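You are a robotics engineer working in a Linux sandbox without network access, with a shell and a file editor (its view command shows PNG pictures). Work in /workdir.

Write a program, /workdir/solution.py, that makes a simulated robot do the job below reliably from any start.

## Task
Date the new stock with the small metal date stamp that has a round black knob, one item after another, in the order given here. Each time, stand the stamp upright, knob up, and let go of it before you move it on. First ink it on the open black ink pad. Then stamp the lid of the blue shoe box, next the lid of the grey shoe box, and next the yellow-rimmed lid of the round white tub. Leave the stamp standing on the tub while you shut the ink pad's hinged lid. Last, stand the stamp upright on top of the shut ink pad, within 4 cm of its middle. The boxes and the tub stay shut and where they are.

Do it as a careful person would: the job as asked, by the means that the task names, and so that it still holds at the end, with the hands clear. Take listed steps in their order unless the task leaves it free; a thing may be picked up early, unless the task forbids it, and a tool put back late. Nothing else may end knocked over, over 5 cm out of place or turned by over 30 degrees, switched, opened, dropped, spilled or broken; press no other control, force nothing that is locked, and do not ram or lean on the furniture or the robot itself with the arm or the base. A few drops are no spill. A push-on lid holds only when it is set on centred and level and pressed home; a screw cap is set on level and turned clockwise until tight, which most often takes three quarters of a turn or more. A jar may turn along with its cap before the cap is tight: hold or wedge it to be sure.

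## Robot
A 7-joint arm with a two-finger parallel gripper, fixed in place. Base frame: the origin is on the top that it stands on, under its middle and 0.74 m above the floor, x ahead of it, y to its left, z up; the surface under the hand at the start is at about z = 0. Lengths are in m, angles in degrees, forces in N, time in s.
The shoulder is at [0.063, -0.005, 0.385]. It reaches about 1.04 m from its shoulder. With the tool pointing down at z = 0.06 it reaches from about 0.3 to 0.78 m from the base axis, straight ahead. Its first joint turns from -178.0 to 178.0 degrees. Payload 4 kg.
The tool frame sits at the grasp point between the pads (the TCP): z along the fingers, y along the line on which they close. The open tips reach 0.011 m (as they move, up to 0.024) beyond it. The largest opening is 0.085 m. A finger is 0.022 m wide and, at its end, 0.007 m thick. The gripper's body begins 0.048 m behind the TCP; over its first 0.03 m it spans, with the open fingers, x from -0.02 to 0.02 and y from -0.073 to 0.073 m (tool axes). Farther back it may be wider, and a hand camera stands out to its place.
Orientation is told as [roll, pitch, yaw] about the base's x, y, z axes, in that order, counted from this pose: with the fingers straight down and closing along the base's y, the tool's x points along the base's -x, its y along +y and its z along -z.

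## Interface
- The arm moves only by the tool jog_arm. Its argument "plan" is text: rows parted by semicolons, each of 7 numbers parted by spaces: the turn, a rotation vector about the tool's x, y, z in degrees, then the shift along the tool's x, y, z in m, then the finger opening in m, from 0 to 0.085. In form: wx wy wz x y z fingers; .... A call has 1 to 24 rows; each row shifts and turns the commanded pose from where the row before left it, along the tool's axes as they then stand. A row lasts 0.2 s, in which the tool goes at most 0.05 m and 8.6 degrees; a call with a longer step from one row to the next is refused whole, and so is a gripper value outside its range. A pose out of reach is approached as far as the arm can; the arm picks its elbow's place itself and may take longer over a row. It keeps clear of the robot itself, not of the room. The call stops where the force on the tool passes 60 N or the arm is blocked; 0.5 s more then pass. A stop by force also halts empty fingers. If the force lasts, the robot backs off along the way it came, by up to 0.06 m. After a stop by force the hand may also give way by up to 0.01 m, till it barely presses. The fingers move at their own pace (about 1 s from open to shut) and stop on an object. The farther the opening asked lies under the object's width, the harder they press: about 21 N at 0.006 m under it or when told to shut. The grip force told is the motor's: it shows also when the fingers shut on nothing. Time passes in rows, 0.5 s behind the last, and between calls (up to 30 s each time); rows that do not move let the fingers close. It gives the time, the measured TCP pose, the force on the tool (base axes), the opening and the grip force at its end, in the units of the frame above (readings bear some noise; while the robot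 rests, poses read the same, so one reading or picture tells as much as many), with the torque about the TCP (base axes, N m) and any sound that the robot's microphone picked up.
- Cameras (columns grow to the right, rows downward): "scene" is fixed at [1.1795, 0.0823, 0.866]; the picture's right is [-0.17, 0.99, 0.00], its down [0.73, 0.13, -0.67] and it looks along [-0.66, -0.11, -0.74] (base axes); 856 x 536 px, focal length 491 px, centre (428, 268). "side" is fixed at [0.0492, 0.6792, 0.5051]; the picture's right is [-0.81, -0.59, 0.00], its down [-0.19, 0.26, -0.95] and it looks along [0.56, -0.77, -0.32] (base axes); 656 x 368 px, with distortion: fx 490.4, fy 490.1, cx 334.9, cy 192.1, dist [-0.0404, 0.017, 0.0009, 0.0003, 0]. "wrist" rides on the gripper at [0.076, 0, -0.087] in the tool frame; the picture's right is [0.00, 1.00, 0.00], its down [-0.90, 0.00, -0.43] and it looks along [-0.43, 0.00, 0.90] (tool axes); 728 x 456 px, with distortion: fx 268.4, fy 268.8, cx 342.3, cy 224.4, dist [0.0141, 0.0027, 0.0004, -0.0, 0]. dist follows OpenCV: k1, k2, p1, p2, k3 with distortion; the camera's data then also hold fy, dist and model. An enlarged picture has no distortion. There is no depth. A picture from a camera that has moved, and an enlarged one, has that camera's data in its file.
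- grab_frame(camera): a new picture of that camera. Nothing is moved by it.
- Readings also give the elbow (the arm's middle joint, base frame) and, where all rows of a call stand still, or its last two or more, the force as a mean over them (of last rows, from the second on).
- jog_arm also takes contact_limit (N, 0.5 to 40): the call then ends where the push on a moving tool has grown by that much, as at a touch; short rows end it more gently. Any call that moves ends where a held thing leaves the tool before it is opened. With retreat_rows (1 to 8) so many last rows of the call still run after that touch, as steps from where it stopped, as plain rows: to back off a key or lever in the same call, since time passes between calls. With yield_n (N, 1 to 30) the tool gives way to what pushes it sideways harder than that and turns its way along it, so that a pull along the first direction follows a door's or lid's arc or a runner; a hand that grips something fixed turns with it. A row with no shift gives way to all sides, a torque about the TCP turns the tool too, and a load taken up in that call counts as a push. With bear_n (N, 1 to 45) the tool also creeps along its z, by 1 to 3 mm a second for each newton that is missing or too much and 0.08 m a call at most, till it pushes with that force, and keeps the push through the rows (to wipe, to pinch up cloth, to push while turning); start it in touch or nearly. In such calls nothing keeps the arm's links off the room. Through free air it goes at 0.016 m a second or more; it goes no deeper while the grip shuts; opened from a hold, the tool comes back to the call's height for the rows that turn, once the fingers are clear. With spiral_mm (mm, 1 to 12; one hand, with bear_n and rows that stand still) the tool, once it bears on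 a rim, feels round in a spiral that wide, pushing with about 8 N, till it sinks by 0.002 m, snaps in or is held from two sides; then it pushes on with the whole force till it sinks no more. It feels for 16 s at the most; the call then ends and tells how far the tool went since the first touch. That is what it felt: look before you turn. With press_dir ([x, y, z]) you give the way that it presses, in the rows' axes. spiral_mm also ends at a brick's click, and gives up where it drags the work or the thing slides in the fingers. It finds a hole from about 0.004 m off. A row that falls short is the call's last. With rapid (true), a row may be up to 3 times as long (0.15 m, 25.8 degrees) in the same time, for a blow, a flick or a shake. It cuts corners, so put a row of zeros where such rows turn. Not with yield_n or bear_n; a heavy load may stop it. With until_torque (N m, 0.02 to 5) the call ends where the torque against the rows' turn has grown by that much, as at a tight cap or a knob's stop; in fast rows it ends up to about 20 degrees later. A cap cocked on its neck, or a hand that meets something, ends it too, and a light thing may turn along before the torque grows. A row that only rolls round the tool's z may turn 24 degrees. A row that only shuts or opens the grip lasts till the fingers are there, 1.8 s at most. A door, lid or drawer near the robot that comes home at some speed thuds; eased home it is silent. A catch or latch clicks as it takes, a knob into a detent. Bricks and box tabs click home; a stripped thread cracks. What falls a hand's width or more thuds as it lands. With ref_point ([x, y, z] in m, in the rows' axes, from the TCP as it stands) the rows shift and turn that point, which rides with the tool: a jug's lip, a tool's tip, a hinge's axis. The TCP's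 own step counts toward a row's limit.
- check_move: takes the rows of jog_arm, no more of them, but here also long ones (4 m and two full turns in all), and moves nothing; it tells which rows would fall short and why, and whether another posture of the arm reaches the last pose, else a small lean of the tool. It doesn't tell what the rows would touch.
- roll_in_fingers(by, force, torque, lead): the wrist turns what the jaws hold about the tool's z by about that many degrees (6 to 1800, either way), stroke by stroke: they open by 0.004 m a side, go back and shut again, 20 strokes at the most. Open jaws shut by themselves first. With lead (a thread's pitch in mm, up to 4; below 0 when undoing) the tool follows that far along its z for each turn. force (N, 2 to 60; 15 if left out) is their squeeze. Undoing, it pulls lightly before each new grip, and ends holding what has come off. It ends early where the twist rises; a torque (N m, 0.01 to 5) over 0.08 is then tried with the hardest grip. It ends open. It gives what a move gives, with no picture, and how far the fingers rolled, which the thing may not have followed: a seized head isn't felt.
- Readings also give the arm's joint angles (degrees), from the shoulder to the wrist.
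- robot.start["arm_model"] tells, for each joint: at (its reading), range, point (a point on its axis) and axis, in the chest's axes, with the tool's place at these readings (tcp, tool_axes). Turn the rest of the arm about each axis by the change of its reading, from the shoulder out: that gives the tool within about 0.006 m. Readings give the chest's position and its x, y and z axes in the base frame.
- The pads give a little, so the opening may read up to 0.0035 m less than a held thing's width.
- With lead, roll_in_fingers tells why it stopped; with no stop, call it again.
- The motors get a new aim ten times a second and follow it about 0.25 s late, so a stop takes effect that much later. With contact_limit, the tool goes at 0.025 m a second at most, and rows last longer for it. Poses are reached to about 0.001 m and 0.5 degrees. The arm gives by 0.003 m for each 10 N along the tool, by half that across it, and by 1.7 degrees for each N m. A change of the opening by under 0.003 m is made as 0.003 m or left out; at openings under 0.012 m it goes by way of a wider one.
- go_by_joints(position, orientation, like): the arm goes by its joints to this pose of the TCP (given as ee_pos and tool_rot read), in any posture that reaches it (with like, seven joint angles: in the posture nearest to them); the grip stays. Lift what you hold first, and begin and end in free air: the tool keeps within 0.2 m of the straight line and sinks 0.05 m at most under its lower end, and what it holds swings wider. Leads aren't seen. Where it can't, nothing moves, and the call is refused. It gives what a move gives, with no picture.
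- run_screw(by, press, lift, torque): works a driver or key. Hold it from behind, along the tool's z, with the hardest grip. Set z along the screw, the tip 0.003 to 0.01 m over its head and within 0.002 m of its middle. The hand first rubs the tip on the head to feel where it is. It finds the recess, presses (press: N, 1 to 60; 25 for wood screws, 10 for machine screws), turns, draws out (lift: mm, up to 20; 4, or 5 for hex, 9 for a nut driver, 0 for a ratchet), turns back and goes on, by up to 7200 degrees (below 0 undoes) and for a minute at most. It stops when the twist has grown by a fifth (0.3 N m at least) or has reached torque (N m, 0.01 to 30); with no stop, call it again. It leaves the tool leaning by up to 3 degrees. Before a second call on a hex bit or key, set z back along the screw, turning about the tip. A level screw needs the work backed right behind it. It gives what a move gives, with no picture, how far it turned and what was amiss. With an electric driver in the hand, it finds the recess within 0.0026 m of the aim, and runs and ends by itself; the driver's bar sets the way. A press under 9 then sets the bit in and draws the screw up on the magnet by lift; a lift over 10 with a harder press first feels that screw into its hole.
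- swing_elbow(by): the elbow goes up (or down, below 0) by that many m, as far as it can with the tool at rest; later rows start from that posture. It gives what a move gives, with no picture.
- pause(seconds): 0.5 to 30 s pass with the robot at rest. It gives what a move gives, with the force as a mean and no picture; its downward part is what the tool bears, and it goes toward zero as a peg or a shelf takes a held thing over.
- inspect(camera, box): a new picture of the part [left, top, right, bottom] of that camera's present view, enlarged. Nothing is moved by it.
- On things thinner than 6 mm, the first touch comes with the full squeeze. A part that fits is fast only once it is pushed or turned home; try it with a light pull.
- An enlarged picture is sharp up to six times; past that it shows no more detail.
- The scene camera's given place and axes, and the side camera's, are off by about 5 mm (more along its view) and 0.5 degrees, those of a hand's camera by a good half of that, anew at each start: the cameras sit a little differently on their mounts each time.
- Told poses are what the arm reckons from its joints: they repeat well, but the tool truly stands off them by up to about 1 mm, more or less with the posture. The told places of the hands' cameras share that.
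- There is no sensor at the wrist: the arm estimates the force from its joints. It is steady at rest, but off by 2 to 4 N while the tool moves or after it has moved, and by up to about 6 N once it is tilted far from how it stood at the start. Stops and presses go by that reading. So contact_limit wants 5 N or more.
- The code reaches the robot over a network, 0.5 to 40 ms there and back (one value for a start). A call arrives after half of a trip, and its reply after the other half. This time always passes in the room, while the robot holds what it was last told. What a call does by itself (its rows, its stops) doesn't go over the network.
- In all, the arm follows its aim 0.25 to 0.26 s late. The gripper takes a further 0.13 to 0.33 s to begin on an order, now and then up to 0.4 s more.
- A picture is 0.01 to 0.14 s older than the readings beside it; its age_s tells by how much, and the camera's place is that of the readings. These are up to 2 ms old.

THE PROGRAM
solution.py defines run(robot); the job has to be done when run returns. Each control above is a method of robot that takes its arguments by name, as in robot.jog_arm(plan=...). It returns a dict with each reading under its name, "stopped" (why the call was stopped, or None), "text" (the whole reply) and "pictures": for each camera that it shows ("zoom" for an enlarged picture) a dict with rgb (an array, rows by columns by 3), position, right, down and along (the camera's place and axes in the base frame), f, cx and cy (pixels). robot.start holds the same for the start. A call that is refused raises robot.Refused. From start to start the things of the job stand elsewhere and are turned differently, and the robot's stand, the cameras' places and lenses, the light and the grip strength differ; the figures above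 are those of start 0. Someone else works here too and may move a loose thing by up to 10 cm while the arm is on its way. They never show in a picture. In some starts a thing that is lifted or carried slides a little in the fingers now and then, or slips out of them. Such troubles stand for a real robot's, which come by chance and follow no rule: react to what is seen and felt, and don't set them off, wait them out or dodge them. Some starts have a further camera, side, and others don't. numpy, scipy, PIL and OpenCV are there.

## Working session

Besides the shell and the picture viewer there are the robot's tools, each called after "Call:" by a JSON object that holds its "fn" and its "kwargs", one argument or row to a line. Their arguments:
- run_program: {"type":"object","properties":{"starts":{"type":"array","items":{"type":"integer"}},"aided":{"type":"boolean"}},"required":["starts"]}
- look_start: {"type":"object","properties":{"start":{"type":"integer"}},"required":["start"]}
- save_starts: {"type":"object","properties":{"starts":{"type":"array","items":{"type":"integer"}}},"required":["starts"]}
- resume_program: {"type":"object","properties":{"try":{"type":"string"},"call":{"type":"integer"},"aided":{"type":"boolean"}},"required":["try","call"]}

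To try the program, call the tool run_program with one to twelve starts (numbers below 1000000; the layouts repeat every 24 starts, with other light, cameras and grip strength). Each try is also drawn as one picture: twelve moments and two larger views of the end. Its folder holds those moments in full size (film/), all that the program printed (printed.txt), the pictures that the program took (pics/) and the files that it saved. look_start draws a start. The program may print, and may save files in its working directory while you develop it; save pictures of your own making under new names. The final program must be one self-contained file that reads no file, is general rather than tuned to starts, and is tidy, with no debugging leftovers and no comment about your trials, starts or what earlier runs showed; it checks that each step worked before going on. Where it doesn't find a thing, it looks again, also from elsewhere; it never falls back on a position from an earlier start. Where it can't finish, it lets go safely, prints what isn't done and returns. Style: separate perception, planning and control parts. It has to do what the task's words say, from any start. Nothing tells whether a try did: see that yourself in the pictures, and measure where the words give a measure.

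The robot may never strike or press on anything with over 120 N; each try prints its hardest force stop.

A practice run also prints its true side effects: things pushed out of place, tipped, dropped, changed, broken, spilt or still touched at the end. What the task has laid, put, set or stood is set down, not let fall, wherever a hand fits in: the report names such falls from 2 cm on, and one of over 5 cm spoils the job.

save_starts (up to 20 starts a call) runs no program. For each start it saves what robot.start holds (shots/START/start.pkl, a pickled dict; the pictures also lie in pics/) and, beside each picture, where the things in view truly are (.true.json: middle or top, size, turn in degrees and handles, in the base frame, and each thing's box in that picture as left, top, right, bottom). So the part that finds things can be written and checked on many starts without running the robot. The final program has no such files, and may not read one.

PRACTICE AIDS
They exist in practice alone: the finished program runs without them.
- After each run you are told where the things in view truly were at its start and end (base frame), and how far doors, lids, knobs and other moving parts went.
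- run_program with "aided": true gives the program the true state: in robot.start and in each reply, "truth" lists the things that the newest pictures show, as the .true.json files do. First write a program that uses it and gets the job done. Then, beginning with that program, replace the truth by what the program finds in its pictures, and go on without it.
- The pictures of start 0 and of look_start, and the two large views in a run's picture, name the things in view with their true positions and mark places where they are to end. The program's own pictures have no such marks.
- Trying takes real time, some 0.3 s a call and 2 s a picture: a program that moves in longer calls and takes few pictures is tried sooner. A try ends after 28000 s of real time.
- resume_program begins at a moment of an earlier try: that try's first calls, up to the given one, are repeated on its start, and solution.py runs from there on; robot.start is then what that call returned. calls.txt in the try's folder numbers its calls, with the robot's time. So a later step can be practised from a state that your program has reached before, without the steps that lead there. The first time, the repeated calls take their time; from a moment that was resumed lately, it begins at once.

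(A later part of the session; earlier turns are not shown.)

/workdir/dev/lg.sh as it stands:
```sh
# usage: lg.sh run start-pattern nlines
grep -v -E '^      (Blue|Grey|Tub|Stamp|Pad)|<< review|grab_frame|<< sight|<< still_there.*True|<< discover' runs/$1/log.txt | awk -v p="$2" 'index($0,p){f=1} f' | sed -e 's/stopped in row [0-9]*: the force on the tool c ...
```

```bash
cd /workdir; export W=300; bash dev/lg.sh 009_start3 "   1 " 400 | grep -E '^ +[0-9]+ (jog|go_)|REFUSED|>>|travel_for' | head -90; grep -n "go_" runs/009_start3/calls.txt | tail -3 | cut -c1-500
```

```text
   1 go_ 8.9 [0.4237,-0.2264,0.3461] [-6.6,1.0,63.9] 0.0851 [-32,15,0,101,0,58,-84] [1,0,-1]  
   2 go_ 11.8 [0.4776,-0.0748,0.3631] [-8.9,10.0,127.1] 0.0851 [-11,10,0,106,0,51,-42] [0,-2,0]  
   3 go_ 14.6 [0.4716,0.0844,0.3796] [0.1,19.7,-168.4] 0.0851 [11,4,0,111,0,45,0] [0,-1,0]  
>> inspect_pad()
   8 go_ 17.0 [0.4549,-0.0132,0.1862] [0.0,-0.1,178.1] 0.0851 [-2,30,1,114,-1,36,1] [2,-1,0]  
<< travel_for(array(4,5)) -> [0.455,-0.013,0.187,-1.828,0.0]  0.0s
>> take_stamp(Pad)
   12 jog 19.4 [0.4551,-0.0129,0.1867] [0.0,0.0,178.2] 0.0524 [-1,30,1,114,-1,36,1] [2,-1,0]  
   13 go_ 21.9 [0.3878,0.1825,0.1606] [0.2,-24.7,163.9] 0.0524 [18,43,0,100,-15,59,-24] [1,0,-2]  
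<< travel_for(..) -> Move([0.347,0.194,0.07,-16.001,-25.0] None False)  0.7s
>> take_stamp(Pad)
   16 go_ 24.5 [0.3794,0.1682,0.1638] [0.2,-20.1,152.5] 0.0524 [16,38,0,109,-18,50,-30] [0,0,0]  
<< travel_for(..) -> Move([0.349,0.184,0.07,-27.556,-20.0] None False)  0.6s
   18 jog 26.3 [0.3611,0.1776,0.1081] [-0.1,-20.1,152.3] 0.0524 [16,44,-2,113,-21,39,-28] [1,0,0]  
   19 jog 28.8 [0.3486,0.1834,0.0691] [-0.1,-20.1,152.3] 0.0524 [16,49,-4,115,-23,32,-26] [2,0,-1]  
   20 jog 30.8 [0.3487,0.1832,0.0694] [-0.1,-20.1,152.6] 0.0295 [17,49,-4,115,-23,32,-26] [1,1,0]  
>> put_stamp(Pad)
   21 jog 31.8 [0.3484,0.1834,0.1001] [0.1,-19.7,152.5] 0.0295 [18,44,-2,115,-22,36,-28] [1,-1,-2]  
   22 go_ 33.1 [0.4198,0.098,0.1098] [-0.3,-20.4,135.3] 0.0295 [3,45,0,109,-23,42,-28] [0,0,-1]  
   23 go_ 34.6 [0.461,-0.0137,0.123] [0.1,-20.0,118.1] 0.0295 [-13,45,0,103,-21,47,-32] [2,0,-1]  
<< travel_for(..) -> [Move([0.461,-0.013,0.083,-61.81,-20.0] None True),[0.461,-0.013,0.123,-61.81,-20.0]]  0.1s
   25 go_ 35.9 [0.4561,-0.011,0.118] [0.0,-20.0,118.1] 0.0295 [-13,45,0,104,-21,46,-32] [0,-1,-2]  
   26 jog 36.8 [0.4561,-0.011,0.1027] [0.1,-20.0,118.1] 0.0295 [-13,47,0,104,-22,44,-31] [0,-1,-2]  
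<< travel_for([[0.456,-0.011,0.103,-61.81,-20.0]]) -> [0.456,-0.011,0.103,-61.81,-20.0]  0.0s
>> set_down([0.456,-0.011,0.083,-61.81,-20.0])
   27 jog 38.9 [0.4564,-0.0113,0.0823] [0.2,-20.0,118.1] 0.0295 [-14,50,0,104,-22,42,-30] [1,0,0] TOUCH
   28 jog 40.2 [0.4564,-0.0113,0.0823] [0.2,-20.0,118.1] 0.0527 [-14,50,0,104,-22,42,-30] [1,0,-1]  
   29 jog 42.0 [0.4719,-0.0414,0.1764] [-0.3,-20.0,118.3] 0.0527 [-15,40,2,98,-19,57,-32] [0,1,-2]  
>> take_stamp(BlueBox)
   32 go_ 46.4 [0.4404,-0.0352,0.1678] [8.7,1.0,115.9] 0.0527 [-1,35,0,110,7,43,-68] [1,-1,1]  
   33 go_ 48.7 [0.444,0.0121,0.1792] [0.1,14.8,118.5] 0.0527 [14,29,2,122,29,28,-100] [2,-1,0]  
<< travel_for(..) -> Move([0.456,-0.011,0.083,-61.569,15.0] None False)  0.7s
   35 jog 50.8 [0.4512,-0.0003,0.1218] [-0.2,15.1,118.4] 0.0527 [17,38,8,124,34,17,-104] [1,-1,0]  
   36 jog 53.1 [0.4567,-0.008,0.0835] [0.0,15.3,118.4] 0.0527 [19,44,12,123,34,10,-106] [0,0,1]  
   37 jog 54.6 [0.4565,-0.008,0.0837] [0.1,15.3,118.4] 0.0295 [19,44,12,123,34,10,-106] [0,-1,2]  
>> put_stamp(BlueBox)
   38 jog 56.5 [0.4565,-0.0083,0.2181] [0.0,15.3,118.4] 0.0295 [9,24,-2,118,27,35,-94] [1,0,0]  
   39 go_ 58.7 [0.5857,-0.0648,0.2244] [1.1,14.8,126.9] 0.0295 [1,35,1,95,18,43,-66] [2,-1,0]  
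   40 go_ 60.7 [0.6859,-0.1531,0.2279] [0.8,14.0,136.9] 0.0295 [-10,46,1,72,10,51,-39] [1,0,1]  
   41 go_ 62.8 [0.7499,-0.2611,0.2297] [-0.2,15.0,148.7] 0.0295 [-20,58,0,48,4,60,-13] [-1,0,0]  
<< travel_for(..) -> [Move([0.775,-0.276,0.19,-31.076,15.0] None True),[0.75,-0.261,0.23,-31.076,15.0]]  0.1s
   43 jog 63.9 [0.7502,-0.2611,0.2401] [-0.1,15.1,148.7] 0.0295 [-20,57,0,47,4,62,-13] [0,0,-1]  
   44 go_ 65.2 [0.7743,-0.2742,0.2399] [-0.1,15.1,148.7] 0.0295 [-20,63,0,34,3,68,-12] [0,0,0]  
   45 jog 66.3 [0.7736,-0.2738,0.2098] [0.0,14.7,149.2] 0.0295 [-20,64,0,37,3,65,-12] [2,-1,-1]  
<< travel_for([[0.774,-0.274,0.21,-31.076,15.0]]) -> [0.774,-0.274,0.21,-31.076,15.0]  0.0s
>> set_down([0.774,-0.274,0.19,-31.076,15.0])
   46 jog 68.4 [0.7748,-0.2742,0.1899] [0.0,14.7,149.3] 0.0295 [-20,65,0,38,3,62,-12] [0,-1,1] TOUCH
   47 jog 69.7 [0.7747,-0.274,0.1896] [0.0,14.7,149.3] 0.0524 [-20,65,0,38,3,62,-12] [0,-1,1]  
   48 jog 71.5 [0.7527,-0.2601,0.2866] [0.0,14.7,149.3] 0.0524 [-20,56,0,40,3,70,-12] [2,0,-1]  
>> take_stamp(GreyBox)
   51 go_ 75.1 [0.7417,-0.2703,0.2779] [-3.1,16.9,174.7] 0.0524 [-26,55,-1,45,-9,65,23] [1,0,1]  
   52 go_ 77.6 [0.7336,-0.2888,0.2812] [0.1,24.9,-161.1] 0.0527 [-32,53,-1,51,-20,61,57] [0,-2,0]  
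<< travel_for(..) -> Move([0.773,-0.275,0.19,18.961,25.0] None False)  0.5s
   54 jog 79.6 [0.7576,-0.2778,0.2257] [0.0,24.8,-161.1] 0.0524 [-30,59,-2,50,-20,56,57] [0,0,0]  
   55 jog 81.9 [0.7739,-0.2732,0.1905] [-0.2,25.3,-161.1] 0.0524 [-29,63,-2,47,-21,54,57] [0,-1,0]  
   56 jog 83.5 [0.7738,-0.2731,0.1905] [-0.2,25.3,-161.1] 0.0292 [-29,63,-2,47,-21,54,57] [0,0,0]  
>> put_stamp(GreyBox)
   57 jog 84.7 [0.7738,-0.2736,0.235] [-0.2,25.3,-161.1] 0.0292 [-29,60,-2,44,-20,59,55] [0,-1,0]  
   58 go_ 86.8 [0.8402,-0.2195,0.3131] [-15.1,46.4,169.9] 0.0292 [-26,51,-2,64,-49,33,57] [1,-2,-1]  
   59 go_ 89.1 [0.8035,-0.2569,0.3418] [-33.3,45.8,126.0] 0.0292 [-24,42,-2,83,-78,8,57] [2,-1,2]  
   REFUSED go_by_joints it found no way there; nothing moved
<< travel_for RAISED Setback('the arm cannot take the posture that was planned')
>> recover()
   REFUSED jog_arm row 1 steps farther than a row can; nothing moved
>> withdraw()
>> put_stamp(None)
   REFUSED jog_arm row 1 steps farther than a row can; nothing moved
52:52 77.6 s go_by_joints
58:58 86.8 s go_by_joints
59:59 89.1 s go_by_joints
```

```bash
cd /workdir; ls; wc -l src/*; cat src/1_basics.py
```

```text
dev
pics
runs
shots
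solution.py
src
start0
  313 src/1_basics.py
  230 src/2a_engine.py
  353 src/2b_search.py
  504 src/3_planning.py
  123 src/4_control.py
  297 src/5_job.py
 1820 total
"""Ink a date stamp, stamp two shoe boxes and a tub, shut the ink pad, park the stamp on it.

The parts, in this order: shapes, perception, planning, control, and the job itself.
Lengths are in m and angles in degrees. A hand pose is an array (x, y, z, heading, lean):
the fingers close along a level line and lean from straight down toward the heading, which
is also the side of the hand that its camera is on.
"""
import itertools
from dataclasses import dataclass, field, replace
from functools import cached_property

import cv2
import numpy as np
from scipy import ndimage
from scipy.spatial import ConvexHull
from scipy.spatial.transform import Rotation

# ======================================================================================
# Shapes
# ======================================================================================

UP = np.array([0.0, 0.0, 1.0])

STAMP_HEIGHT = 0.081
STAMP_BODY = ((-0.024, -0.013, 0.004), (0.024, 0.013, 0.036))
KNOB_HEIGHT = 0.070
KNOB_RADIUS = 0.015

PAD_HALF = (0.055, 0.036)
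PAD_TRAY_TOP = 0.008
PAD_FELT_TOP = 0.013
PAD_HINGE = np.array([0.0, 0.036, 0.008])
LID_THICKNESS = 0.008

BOX_HALF = (0.160, 0.100)
BOX_TOP = 0.120
TUB_RADIUS = 0.059
TUB_TOP = 0.111

HAND_CAMERA = np.array([0.076, 0.0, -0.087])
ROBOT_STAND = ((-0.07, -0.13, 0.0), (0.14, 0.245, 0.105))


class Unfinished(Exception):
    """A step of the job cannot be done."""


class Setback(Exception):
    """A move did not go as planned; the step can be taken up again."""


def wrapped(angle):
    return (np.asarray(angle) + 180.0) % 360.0 - 180.0


def unit(vectors):
    return vectors / np.maximum(np.linalg.norm(vectors, axis=-1, keepdims=True), 1e-12)


def turned(axis, angle):
    """Rotation matrices about the 'x', 'y' or 'z' axis, for one angle or an array of them."""
    cos, sin = np.cos(np.radians(angle)), np.sin(np.radians(angle))
    i = "xyz".index(axis)
    j, k = (i + 1) % 3, (i + 2) % 3
    matrix = np.zeros(np.shape(angle) + (3, 3))
    matrix[..., i, i] = 1.0
    matrix[..., j, j] = matrix[..., k, k] = cos
    matrix[..., k, j], matrix[..., j, k] = sin, -sin
    return matrix


def direction_of(vector):
    return np.degrees(np.arctan2(vector[..., 1], vector[..., 0]))


def level_distance(first, second):
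    return np.linalg.norm(first[..., :2] - second[..., :2], axis=-1)


def grid_points(xs, ys, z):
    return np.stack(np.meshgrid(xs, ys, [z], indexing="ij"), axis=-1)[:, :, 0]


def corners(low, high):
    return np.array(list(itertools.product(*zip(low, high))))


def hand_axes(poses):
    """The tool's x, y and z axes, as columns, of one hand pose or an array of them."""
    return turned("z", poses[..., 3]) @ turned("y", -poses[..., 4]) @ np.diag([1.0, -1.0, -1.0])


def shifted(poses, shift):
    result = np.array(poses, float)
    result[..., :3] += shift
    return result


def backed_off(poses, distance):
    return shifted(poses, -distance * hand_axes(poses)[..., 2])


def finger_reach(opening):
    """How far the fingertips stand out beyond the grasp point."""
    return float(np.interp(opening, [0.0, 0.03, 0.06, 0.085], [0.024, 0.022, 0.018, 0.011]))


def hand_parts(opening):
    """The hand as convex parts in the tool frame, the two fingers first."""
    gap, tip = opening / 2, finger_reach(opening)
    finger = np.vstack([corners((-0.011, gap, tip - 0.039), (0.011, gap + 0.007, tip)),
                        corners((-0.008, gap, tip - 0.039), (0.008, gap + 0.014, tip - 0.007))])
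    links = np.vstack([corners((-0.020, gap, tip - 0.052), (0.020, gap + 0.030, tip - 0.038)),
                       corners((-0.020, 0.008, -0.088), (0.020, 0.060 + 0.3 * gap, -0.066))])
    palm = corners((-0.020, -0.042, -0.100), (0.020, 0.042, -0.048))
    plug = corners((-0.058, -0.018, -0.122), (-0.030, 0.018, -0.082))
    camera = corners((0.062, -0.015, -0.118), (0.098, 0.015, -0.082))
    sensor = corners((0.030, -0.046, -0.170), (0.076, 0.046, -0.142))
    ring = turned("z", np.arange(0, 360, 45)) @ [0.046, 0.0, 0.0]
    barrel = np.vstack([0.9 * ring - 0.100 * UP, ring - 0.340 * UP])
    mirror = np.array([1.0, -1.0, 1.0])
    return [finger, finger * mirror, links, links * mirror, palm, plug, camera, sensor, barrel]


class Mesh:
    """A convex part: its face planes, and short pieces of its edges."""

    def __init__(self, vertices, spacing):
        hull = ConvexHull(vertices)
        self.planes = np.unique(hull.equations.round(6), axis=0)
        pieces = []
        for face, (simplex, neighbours) in enumerate(zip(hull.simplices, hull.neighbors)):
            for opposite, other in enumerate(neighbours):
                normals = hull.equations[[face, other], :3]
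                if other > face and normals[0] @ normals[1] < 0.9999:
                    start, end = vertices[np.delete(simplex, opposite)]
                    count = int(np.ceil(np.linalg.norm(end - start) / spacing))
                    step = (end - start) / count
                    pieces += [(start + (i + 0.5) * step, step, *normals) for i in range(count)]
        self.vertices = vertices
        self.points, self.steps, *self.normals = np.array(pieces).transpose(1, 0, 2)
        self.sharp = (self.normals[0] * self.normals[1]).sum(axis=1) < 0.5

    def edges_seen_from(self, eye):
        first, second = (((eye - self.points) * normal).sum(axis=1) > 0
                         for normal in self.normals)
        seen = (first != second) | (first & self.sharp)
        return self.points[seen], self.steps[seen]

    def hides(self, eye, points):
        """Which of the points the part hides from the eye."""
        height = self.planes[:, :3] @ eye + self.planes[:, 3] + 0.0003
        slope = (points - eye) @ self.planes[:, :3].T
        crossing = -height / np.where(np.abs(slope) < 1e-12, 1e-12, slope)
        entry = np.where(slope < 0, crossing, 0.0).max(axis=1)
        return entry < np.where(slope >= 0, crossing, 1.0).min(axis=1).clip(max=1.0)


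def skin_of(parts, spacing):
    """Points on the corners and edges of convex parts."""
    points = np.vstack([*parts, *(Mesh(part, spacing).points for part in parts)])
    return points[np.unique(np.round(points / 0.005), axis=0, return_index=True)[1]]


STAMP_SKIN = skin_of([corners(*STAMP_BODY), corners((-0.021, -0.006, 0.0), (0.021, 0.006, 0.004)),
                      corners((-0.007, -0.007, 0.036), (0.007, 0.007, STAMP_HEIGHT))], 0.012)
STAMP_SKIN = np.vstack([STAMP_SKIN,
                        turned("z", np.arange(0, 360, 30)) @ [KNOB_RADIUS, 0.0, KNOB_HEIGHT]])


@dataclass(frozen=True)
class Solid:
    """A block that the hand keeps clear of; `rounding` rounds its upright edges."""
    origin: np.ndarray
    axes: np.ndarray
    low: tuple
    high: tuple
    rounding: float = 0.0

    def distance(self, points):
        low, high = np.array(self.low), np.array(self.high)
        beyond = np.abs((points - self.origin) @ self.axes - (low + high) / 2) - (high - low) / 2
        flat = beyond[..., :2] + self.rounding
        sideways = (np.linalg.norm(np.maximum(flat, 0), axis=-1)
                    + np.minimum(flat.max(axis=-1), 0) - self.rounding)
        upward = beyond[..., 2]
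        return (np.hypot(np.maximum(sideways, 0), np.maximum(upward, 0))
                + np.minimum(np.maximum(sideways, upward), 0))


def gaps(points, solids):
    """How far each point is from the table and the solids."""
    return np.min([points[..., 2], *(solid.distance(points) for solid in solids)], axis=0)


@dataclass(frozen=True)
class Thing:
    """Where a thing is: the middle of its foot and its axes."""
    origin: np.ndarray
    axes: np.ndarray = field(default_factory=lambda: np.eye(3))

    def point(self, local):
        return self.origin + np.asarray(local) @ self.axes.T

    def local(self, points):
        return (points - self.origin) @ self.axes

    def placed_in(self, frame):
        return replace(self, origin=frame.point(self.origin), axes=frame.axes @ self.axes)

    def relative_to(self, frame):
        return replace(self, origin=frame.local(self.origin), axes=frame.axes.T @ self.axes)

    def block(self, low, high, rounding=0.0):
        return Solid(self.origin, self.axes, low, high, rounding)


def frame_of(poses):
    return Thing(poses[..., :3], hand_axes(poses))


def tool_frame(reading):
    turn = Rotation.from_euler("xyz", reading["tool_rot"], degrees=True).as_matrix()
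    return Thing(np.array(reading["ee_pos"]), turn @ np.diag([-1.0, 1.0, -1.0]))


def solids_of(things):
    return [solid for thing in things for solid in thing.solids()]


def level_under(points, things):
    """The height of the surface on which something would rest at each point."""
    feet = points * [1.0, 1.0, 0.0]
    return np.max([0 * feet[..., 2], *(thing.top * (thing.solids()[0].distance(feet) <= 1e-6)
                                       for thing in things)], axis=0)


class Box(Thing):
    top = BOX_TOP
    leeway = 0.06

    def solids(self):
        return [self.block((-BOX_HALF[0], -BOX_HALF[1], 0.0), (*BOX_HALF, BOX_TOP))]


class BlueBox(Box):
    label = "blue box"


class GreyBox(Box):
    label = "grey box"


class Tub(Thing):
    label = "tub"
    top = TUB_TOP
    leeway = 0.02

    def solids(self):
        radius = TUB_RADIUS
        return [self.block((-radius, -radius, 0.0), (radius, radius, TUB_TOP), radius)]


@dataclass(frozen=True)
class Pad(Thing):
    """The ink pad, hinged along its +y edge; `lid_angle` is 0 when it is shut."""
    lid_angle: float = 0.0
    label = "ink pad"

    @property
    def shut(self):
        return self.lid_angle < 15.0

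    @property
    def top(self):
        return PAD_TRAY_TOP + LID_THICKNESS if self.shut else PAD_FELT_TOP

    @property
    def leeway(self):
        return 0.012 if self.shut else 0.004

    def lid(self):
        """The lid's frame: on the hinge, -y toward its free edge, z out of its outer face."""
        return Thing(self.point(PAD_HINGE), self.axes @ turned("x", -self.lid_angle))

    def solids(self):
        length, width = PAD_HALF
        return [self.block((-length, -width, 0.0), (length, width, PAD_FELT_TOP)),
                self.lid().block((-length, -2 * width, 0.0), (length, 0.0, LID_THICKNESS))]


class Stamp(Thing):
    label = "stamp"

    @property
    def knob(self):
        return self.point(KNOB_HEIGHT * UP)

    @property
    def tilt(self):
        return float(np.degrees(np.arccos(np.clip(self.axes[2, 2], -1.0, 1.0))))

    @property
    def upright(self):
        return self.tilt < 6.0

    def solids(self):
        low, high = STAMP_BODY
        radius = KNOB_RADIUS
        return [self.block((*low[:2], 0.0), high),
                self.block((-radius, -radius, high[2]), (radius, radius, STAMP_HEIGHT), radius)]
```

```bash
cd /workdir; cat src/4_control.py
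```

```text
# ======================================================================================
# Control
# ======================================================================================

MAX_ROWS = 22
JOINT_STRIDE = 30.0
TOUCH_FORCE = 7.0
BUMP_FORCE = 13.0
DRAG_FORCE = 10.0


class Arm:
    """Moves the hand through poses. A move that fails, or loses the stamp, raises Setback."""

    def __init__(self, robot, kinematics):
        self.robot = robot
        self.kinematics = kinematics
        self.reading = robot.start
        self.opening = WIDE_OPEN
        self.grip = None
        self.aim = self.pose

    @property
    def frame(self):
        return tool_frame(self.reading)

    @property
    def pose(self):
        frame = self.frame
        bearing = self.kinematics.bearing(frame.origin)
        heading = bearing + wrapped(direction_of(frame.axes[:, 1]) + 90.0 - bearing)
        return np.r_[frame.origin, heading,
                     np.degrees(np.arctan2(frame.axes[2, 0], -frame.axes[2, 2]))]

    @property
    def posture(self):
        return np.array(self.reading["joint angles"])

    @property
    def holds_knob(self):
        return self.opening == 0.0 and abs(self.reading["opening"] - KNOB_OPENING) < 0.006

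    def note(self, reading):
        self.reading = reading
        if self.grip and not self.holds_knob:
            raise Setback("the stamp has left the fingers")

    def is_at(self, goal):
        frame = self.frame
        turn = Rotation.from_matrix(frame.axes.T @ goal.axes).magnitude()
        return turn < 0.03 and np.linalg.norm(frame.origin - goal.origin) < 0.004

    def plan_text(self, poses):
        rows, frame = [], self.frame
        for pose in poses:
            turn = Rotation.from_matrix(frame.axes.T @ hand_axes(pose)).as_rotvec(degrees=True)
            rows.append([*turn, *frame.local(pose[:3]), self.opening])
            frame = frame_of(pose)
        return "; ".join(" ".join(f"{value:.5f}" for value in row) for row in rows)

    def follow(self, way, stride=0.03, **options):
        """Go straight through the waypoints; False where the hand was stopped or fell short."""
        self.aim = way[-1]
        poses = sampled([self.pose, *way], stride)
        for chunk in np.array_split(poses, -(-len(poses) // MAX_ROWS)):
            for rows in (chunk, None):
                rows = sampled([self.pose, chunk[-1]], stride)[:MAX_ROWS] if rows is None else rows
                self.note(self.robot.jog_arm(plan=self.plan_text([*rows, rows[-1]]), **options))
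                if self.reading["stopped"]:
                    return False
                if self.is_at(frame_of(chunk[-1])):
                    break
            else:
                return False
        return True

    def move(self, way, stride=0.03, **options):
        if not self.follow(way, stride, **options):
            raise Setback("the hand was stopped on its way")

    def take_posture(self, posture):
        """Go by the joints. Unlike straight moves, this keeps the elbow on top."""
        hand = self.kinematics.forward(posture)[2]
        turn = Rotation.from_matrix(hand.axes @ np.diag([-1.0, 1.0, -1.0]))
        try:
            self.note(self.robot.go_by_joints(position=hand.origin.tolist(), like=posture.tolist(),
                                              orientation=turn.as_euler("xyz", True).tolist()))
        except self.robot.Refused as refusal:
            raise Setback("the arm cannot take the posture that was planned") from refusal
        if self.reading["stopped"]:
            raise Setback("the arm was stopped on its way")

    def travel(self, route):
        if not self.is_at(frame_of(route.up)):
            self.move([route.up])
        self.aim = route.goal
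        for posture in steps_between(route.first, route.last, JOINT_STRIDE):
            self.take_posture(posture)
        if not self.is_at(frame_of(route.goal)):
            self.move([route.goal])

    def touch_down(self, depth, stride=0.004):
        """Creep down by up to a depth; True where the hand met something."""
        return not self.follow([shifted(self.pose, -depth * UP)], stride, contact_limit=TOUCH_FORCE)

    def drag(self, shift):
        """Slide what lies under the fingertips along, pressing on it all the way."""
        options = {"bear_n": DRAG_FORCE, "press_dir": self.frame.axes.T.dot(-UP).tolist()}
        self.note(self.robot.jog_arm(plan=self.plan_text([self.pose] * 5), **options))
        poses = sampled([self.pose, shifted(self.pose, shift)], 0.011)
        self.note(self.robot.jog_arm(plan=self.plan_text(poses), **options))

    def set_fingers(self, opening):
        """Open or shut the fingers, and so give up any grip."""
        self.grip = None
        if opening != self.opening:
            self.opening = opening
            self.note(self.robot.jog_arm(plan=f"0 0 0 0 0 0 {opening}"))

    def rest(self, seconds):
        self.note(self.robot.pause(seconds=seconds))
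```

```bash
cd /workdir; cat src/5_job.py
```

```text
# ======================================================================================
# The job
# ======================================================================================

ROUNDS_PER_STEP = 30
KINDS = (BlueBox, GreyBox, Tub, Pad, Stamp)


def has_moved(before, after):
    """Whether a thing is too far from where it was thought to be to go on with a plan for it."""
    marks, allowed = LOOKS[type(before)].marks, 0.02
    if isinstance(before, Stamp):
        marks, allowed = np.outer([KNOB_HEIGHT, 0.03], UP), 0.007
    return np.linalg.norm(after.point(marks) - before.point(marks), axis=1).max() > allowed


def stands_on(stamp, target):
    reach = 0.035 if isinstance(target, Pad) else 0.04 + target.leeway
    return (stamp.upright and abs(stamp.origin[2] - target.top) < 0.005
            and level_distance(stamp.origin, target.origin) < reach)


class Job:
    def __init__(self, robot):
        self.kinematics = Kinematics(robot.start)
        self.arm = Arm(robot, self.kinematics)
        self.eyes = Eyes(robot, self.arm)
        self.things = self.eyes.things
        self.planner = Planner(self.kinematics, self.things, self.eyes.room)
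        self.last_stamp = None

    def steps(self):
        """Each step's name, and one round of work on it that tells whether it is done."""
        return [("find the things", self.survey),
                ("ink the stamp", lambda: self.stand_stamp_on(Pad)),
                ("stamp the blue box", lambda: self.stand_stamp_on(BlueBox)),
                ("stamp the grey box", lambda: self.stand_stamp_on(GreyBox)),
                ("stamp the tub", lambda: self.stand_stamp_on(Tub)),
                ("shut the ink pad", self.shut_pad),
                ("stand the stamp on the shut pad", lambda: self.stand_stamp_on(Pad))]

    def persist(self, work):
        reason = "it did not work out"
        for _ in range(ROUNDS_PER_STEP):
            try:
                if work():
                    return
            except Setback as setback:
                reason = str(setback)
                self.planner.mishaps.append(self.arm.aim)
                self.recover()
        raise Unfinished(reason)

    # ---- getting about

    def travel(self, goal):
        """Go to a pose by a clear way; False, without moving, if the arm has none."""
        arm = self.arm
        route = self.planner.route(arm.pose, arm.posture, goal, arm.opening, arm.grip)
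        if route:
            arm.travel(route)
        return bool(route)

    def travel_for(self, options, start_of=lambda pose: pose):
        """Go to the start of the first option to which there is a way, and give that option."""
        for option in options:
            if self.travel(start_of(option)):
                return option
        self.go_home()
        raise Setback("there is no way to reach it")

    def go_home(self, turn=0.0):
        """Go high over the middle of the things."""
        arm = self.arm
        places = [thing.origin for thing in self.things.values() if not isinstance(thing, Box)]
        home = self.planner.home(self.kinematics.bearing(np.mean(places or [arm.pose[:3]], axis=0))
                                 + turn)
        if not self.travel(home):
            arm.follow([shifted(arm.pose, max(0.3 - arm.pose[2], 0.0) * UP)])
            arm.follow([np.r_[home[:3], arm.pose[3:]]])
            arm.take_posture(self.kinematics.postures(home[None])[0])

    def recover(self):
        """After a setback: note a lost stamp, and take the hand clear of what it is near."""
        arm = self.arm
        if arm.grip and arm.holds_knob:
            try:
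                arm.follow([shifted(arm.pose, 0.04 * UP)], contact_limit=BUMP_FORCE)
                return
            except Setback:
                pass
        if arm.grip:
            self.last_stamp = arm.grip.stamp.placed_in(arm.frame)
            arm.set_fingers(READY_OPENING)
            arm.rest(1.5)
        if arm.pose[2] < 0.25:
            arm.follow([backed_off(arm.pose, 0.06)], 0.02)
        arm.set_fingers(READY_OPENING)

    # ---- looking

    def survey(self):
        """Find all five things, from more places if need be, and measure the ink pad."""
        for turn in (0.0, 25.0, -25.0):
            self.go_home(turn)
            self.eyes.discover(self.eyes.all_views())
            self.eyes.review("wrist")
            missing = [kind.label for kind in KINDS if kind not in self.things]
            if not missing:
                self.planner.note_table()
                self.inspect_pad()
                if self.things[Pad].shut:
                    raise Setback("the ink pad is not open")
                return True
        raise Unfinished("not found: " + ", ".join(missing))

    def examine(self, candidate):
        """Measure a thing from close by, from several sides if need be: (confidence, thing)."""
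        best = 0.0, candidate
        distance = 0.21 + (LOOKS[type(candidate)].extent - LOOKS[Stamp].extent)
        for pose in self.planner.viewpoints(candidate, distance, 3):
            if best[0] < SURE and self.travel(pose):
                best = ranked([best, self.eyes.measure(best[1] if best[0] > LIKELY else candidate)])[0]
        return best

    def find(self, last):
        """Look for a thing where it was last, then farther off, from one place after another."""
        kind = type(last)
        if not self.arm.grip:
            self.arm.set_fingers(WIDE_OPEN)
        below = replace(last, origin=last.origin * [1.0, 1.0, 0.0])
        rounds = [(pose, near(last, 0.3)) for pose in self.planner.viewpoints(below, 0.42, 3)]
        rounds += [(pose, self.eyes.within_reach) for thing in self.things.values()
                   for pose in self.planner.viewpoints(thing, 0.42, 1)]
        examined = []
        for pose, allowed in rounds:
            self.travel(pose)
            views = [self.eyes.review("wrist"), *map(self.eyes.view, self.eyes.fixed_cameras)]
            for _, candidate in self.eyes.candidates(last, views, allowed, 6)[:4]:
                if all(level_distance(middle_of(candidate), middle_of(other)) > 0.04
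                       for _, other in examined):
                    examined.append(self.examine(candidate))
                    if examined[-1][0] > SURE:
                        break
            if examined and ranked(examined)[0][0] > LIKELY:
                self.things[kind] = ranked(examined)[0][1]
                return
        raise Unfinished(f"the {kind.label} is nowhere to be seen")

    def still_there(self, kind):
        """Measure a thing anew, or search for it; True if the hand's plan for it still holds."""
        before, pose = self.things[kind], self.arm.pose
        if not self.planner.sees(pose, before):
            return True
        if self.eyes.sight(kind):
            return not has_moved(before, self.things[kind])
        if kind is Stamp:
            self.last_stamp = self.things.pop(Stamp)
        self.find(before)
        return False

    def inspect_pad(self):
        self.travel_for(self.planner.viewpoints(self.things[Pad], 0.27, 4))
        if not self.eyes.sight(Pad):
            self.find(self.things[Pad])
        self.eyes.measure_lid()

    # ---- the stamp

    def stand_stamp_on(self, kind):
        if not self.arm.grip:
            self.take_stamp(kind)
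        return bool(self.arm.grip) and self.put_stamp(kind)

    def take_stamp(self, kind):
        """Take the stamp by its knob, or slide it to where that can be done."""
        arm = self.arm
        if Stamp not in self.things:
            self.find(self.last_stamp)
        self.eyes.review("scene")
        arm.set_fingers(READY_OPENING)
        move = self.travel_for(self.planner.picks(kind, arm.pose),
                               lambda move: backed_off(move.pose, LOOK_DISTANCE))
        planned_for = self.things[Stamp]
        if not self.still_there(Stamp):
            return
        stamp = self.things[Stamp]
        pose = shifted(move.pose, stamp.knob - planned_for.knob)
        if move.drag_to is not None:
            self.drag_stamp(pose, move.drag_to[:3] - move.pose[:3])
            return
        arm.move([backed_off(pose, 0.04)], 0.02)
        arm.move([pose], 0.005, contact_limit=BUMP_FORCE)
        arm.set_fingers(0.0)
        if not arm.holds_knob:
            arm.set_fingers(READY_OPENING)
            raise Setback("the fingers missed the stamp's knob")
        arm.grip = Grip.at(pose, self.things.pop(Stamp))

    def drag_stamp(self, pose, shift):
        arm, stamp = self.arm, self.things[Stamp]
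        arm.set_fingers(0.0)
        arm.move([backed_off(pose, 0.04)], 0.02)
        arm.move([shifted(pose, 0.012 * UP)], 0.005, contact_limit=BUMP_FORCE)
        if not arm.touch_down(0.022):
            raise Setback("the fingertips missed the stamp")
        arm.drag(shift)
        self.last_stamp = replace(self.things.pop(Stamp), origin=stamp.origin + shift)
        arm.move([shifted(arm.pose, 0.015 * UP), backed_off(arm.pose, LOOK_DISTANCE)], 0.02)

    def put_stamp(self, kind):
        """Put the held stamp on the target, or at a stopover; True if it stands on the target."""
        arm = self.arm
        moves = self.planner.placings(arm.grip, kind, arm.pose)
        options = ((move, stop) for move in moves for stop in self.first_stops(move))
        move, _ = self.travel_for(options, lambda option: option[1])
        place = move.pose
        if move.on_target:
            planned_for = self.things[kind]
            if not self.eyes.sight(kind):
                self.find(planned_for)
                return False
            shift = self.things[kind].origin - planned_for.origin
            if np.linalg.norm(shift) > 0.02:
                return False
            place = shifted(place, shift)
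            self.travel_for([shifted(place, HOVER_HEIGHT * UP)])
        self.set_down(place)
        self.still_there(Stamp)
        return move.on_target and stands_on(self.things[Stamp], self.things[kind])

    def first_stops(self, move):
        if move.on_target:
            return self.planner.lookouts(move.pose, self.arm.grip)
        return [shifted(move.pose, HOVER_HEIGHT * UP)]

    def set_down(self, place):
        """Lower the stamp until it bears on something at the right height, and let go."""
        arm = self.arm
        touched = arm.touch_down(arm.pose[2] - place[2] + 0.020)
        if not (touched and -0.008 < arm.pose[2] - place[2] < 0.015):
            raise Setback("the stamp did not come to rest where it should")
        self.things[Stamp] = arm.grip.stamp.placed_in(frame_of(place))
        arm.set_fingers(READY_OPENING)
        arm.move([backed_off(arm.pose, LOOK_DISTANCE)], 0.02)

    # ---- the lid

    def shut_pad(self):
        arm = self.arm
        self.eyes.review("scene")
        self.inspect_pad()
        if self.things[Pad].shut:
            return True
        arm.set_fingers(READY_OPENING)
        path = self.travel_for(self.planner.lid_sweeps(arm.pose), lambda path: path[0])
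        planned_for = self.things[Pad]
        if self.still_there(Pad):
            arm.set_fingers(0.0)
            arm.move(shifted(path[1:], self.things[Pad].origin - planned_for.origin), 0.005,
                     contact_limit=BUMP_FORCE)
            arm.touch_down(0.020, 0.001)
            self.things[Pad] = replace(self.things[Pad], lid_angle=0.0)
            arm.move([shifted(arm.pose, 0.08 * UP)], 0.02)
            arm.set_fingers(READY_OPENING)
        return False

    # ---- the end

    def withdraw(self):
        """Put down what is still held, and take the hand clear."""
        for _ in range(3):
            try:
                if self.arm.grip:
                    self.put_stamp(None)
                self.arm.move([shifted(self.arm.pose, 0.08 * UP)])
                return
            except Setback:
                self.recover()
            except Unfinished:
                return
        if self.arm.grip:
            self.arm.touch_down(self.arm.pose[2])
            self.arm.set_fingers(READY_OPENING)
            self.arm.follow([backed_off(self.arm.pose, LOOK_DISTANCE)], 0.02)


def run(robot):
    job = Job(robot)
    steps = job.steps()
    try:
        while steps:
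            job.persist(steps[0][1])
            steps.pop(0)
    except (Unfinished, robot.Refused) as reason:
        print(f"Not done: {', '.join(name for name, _ in steps)} ({reason}).")
    job.withdraw()
```

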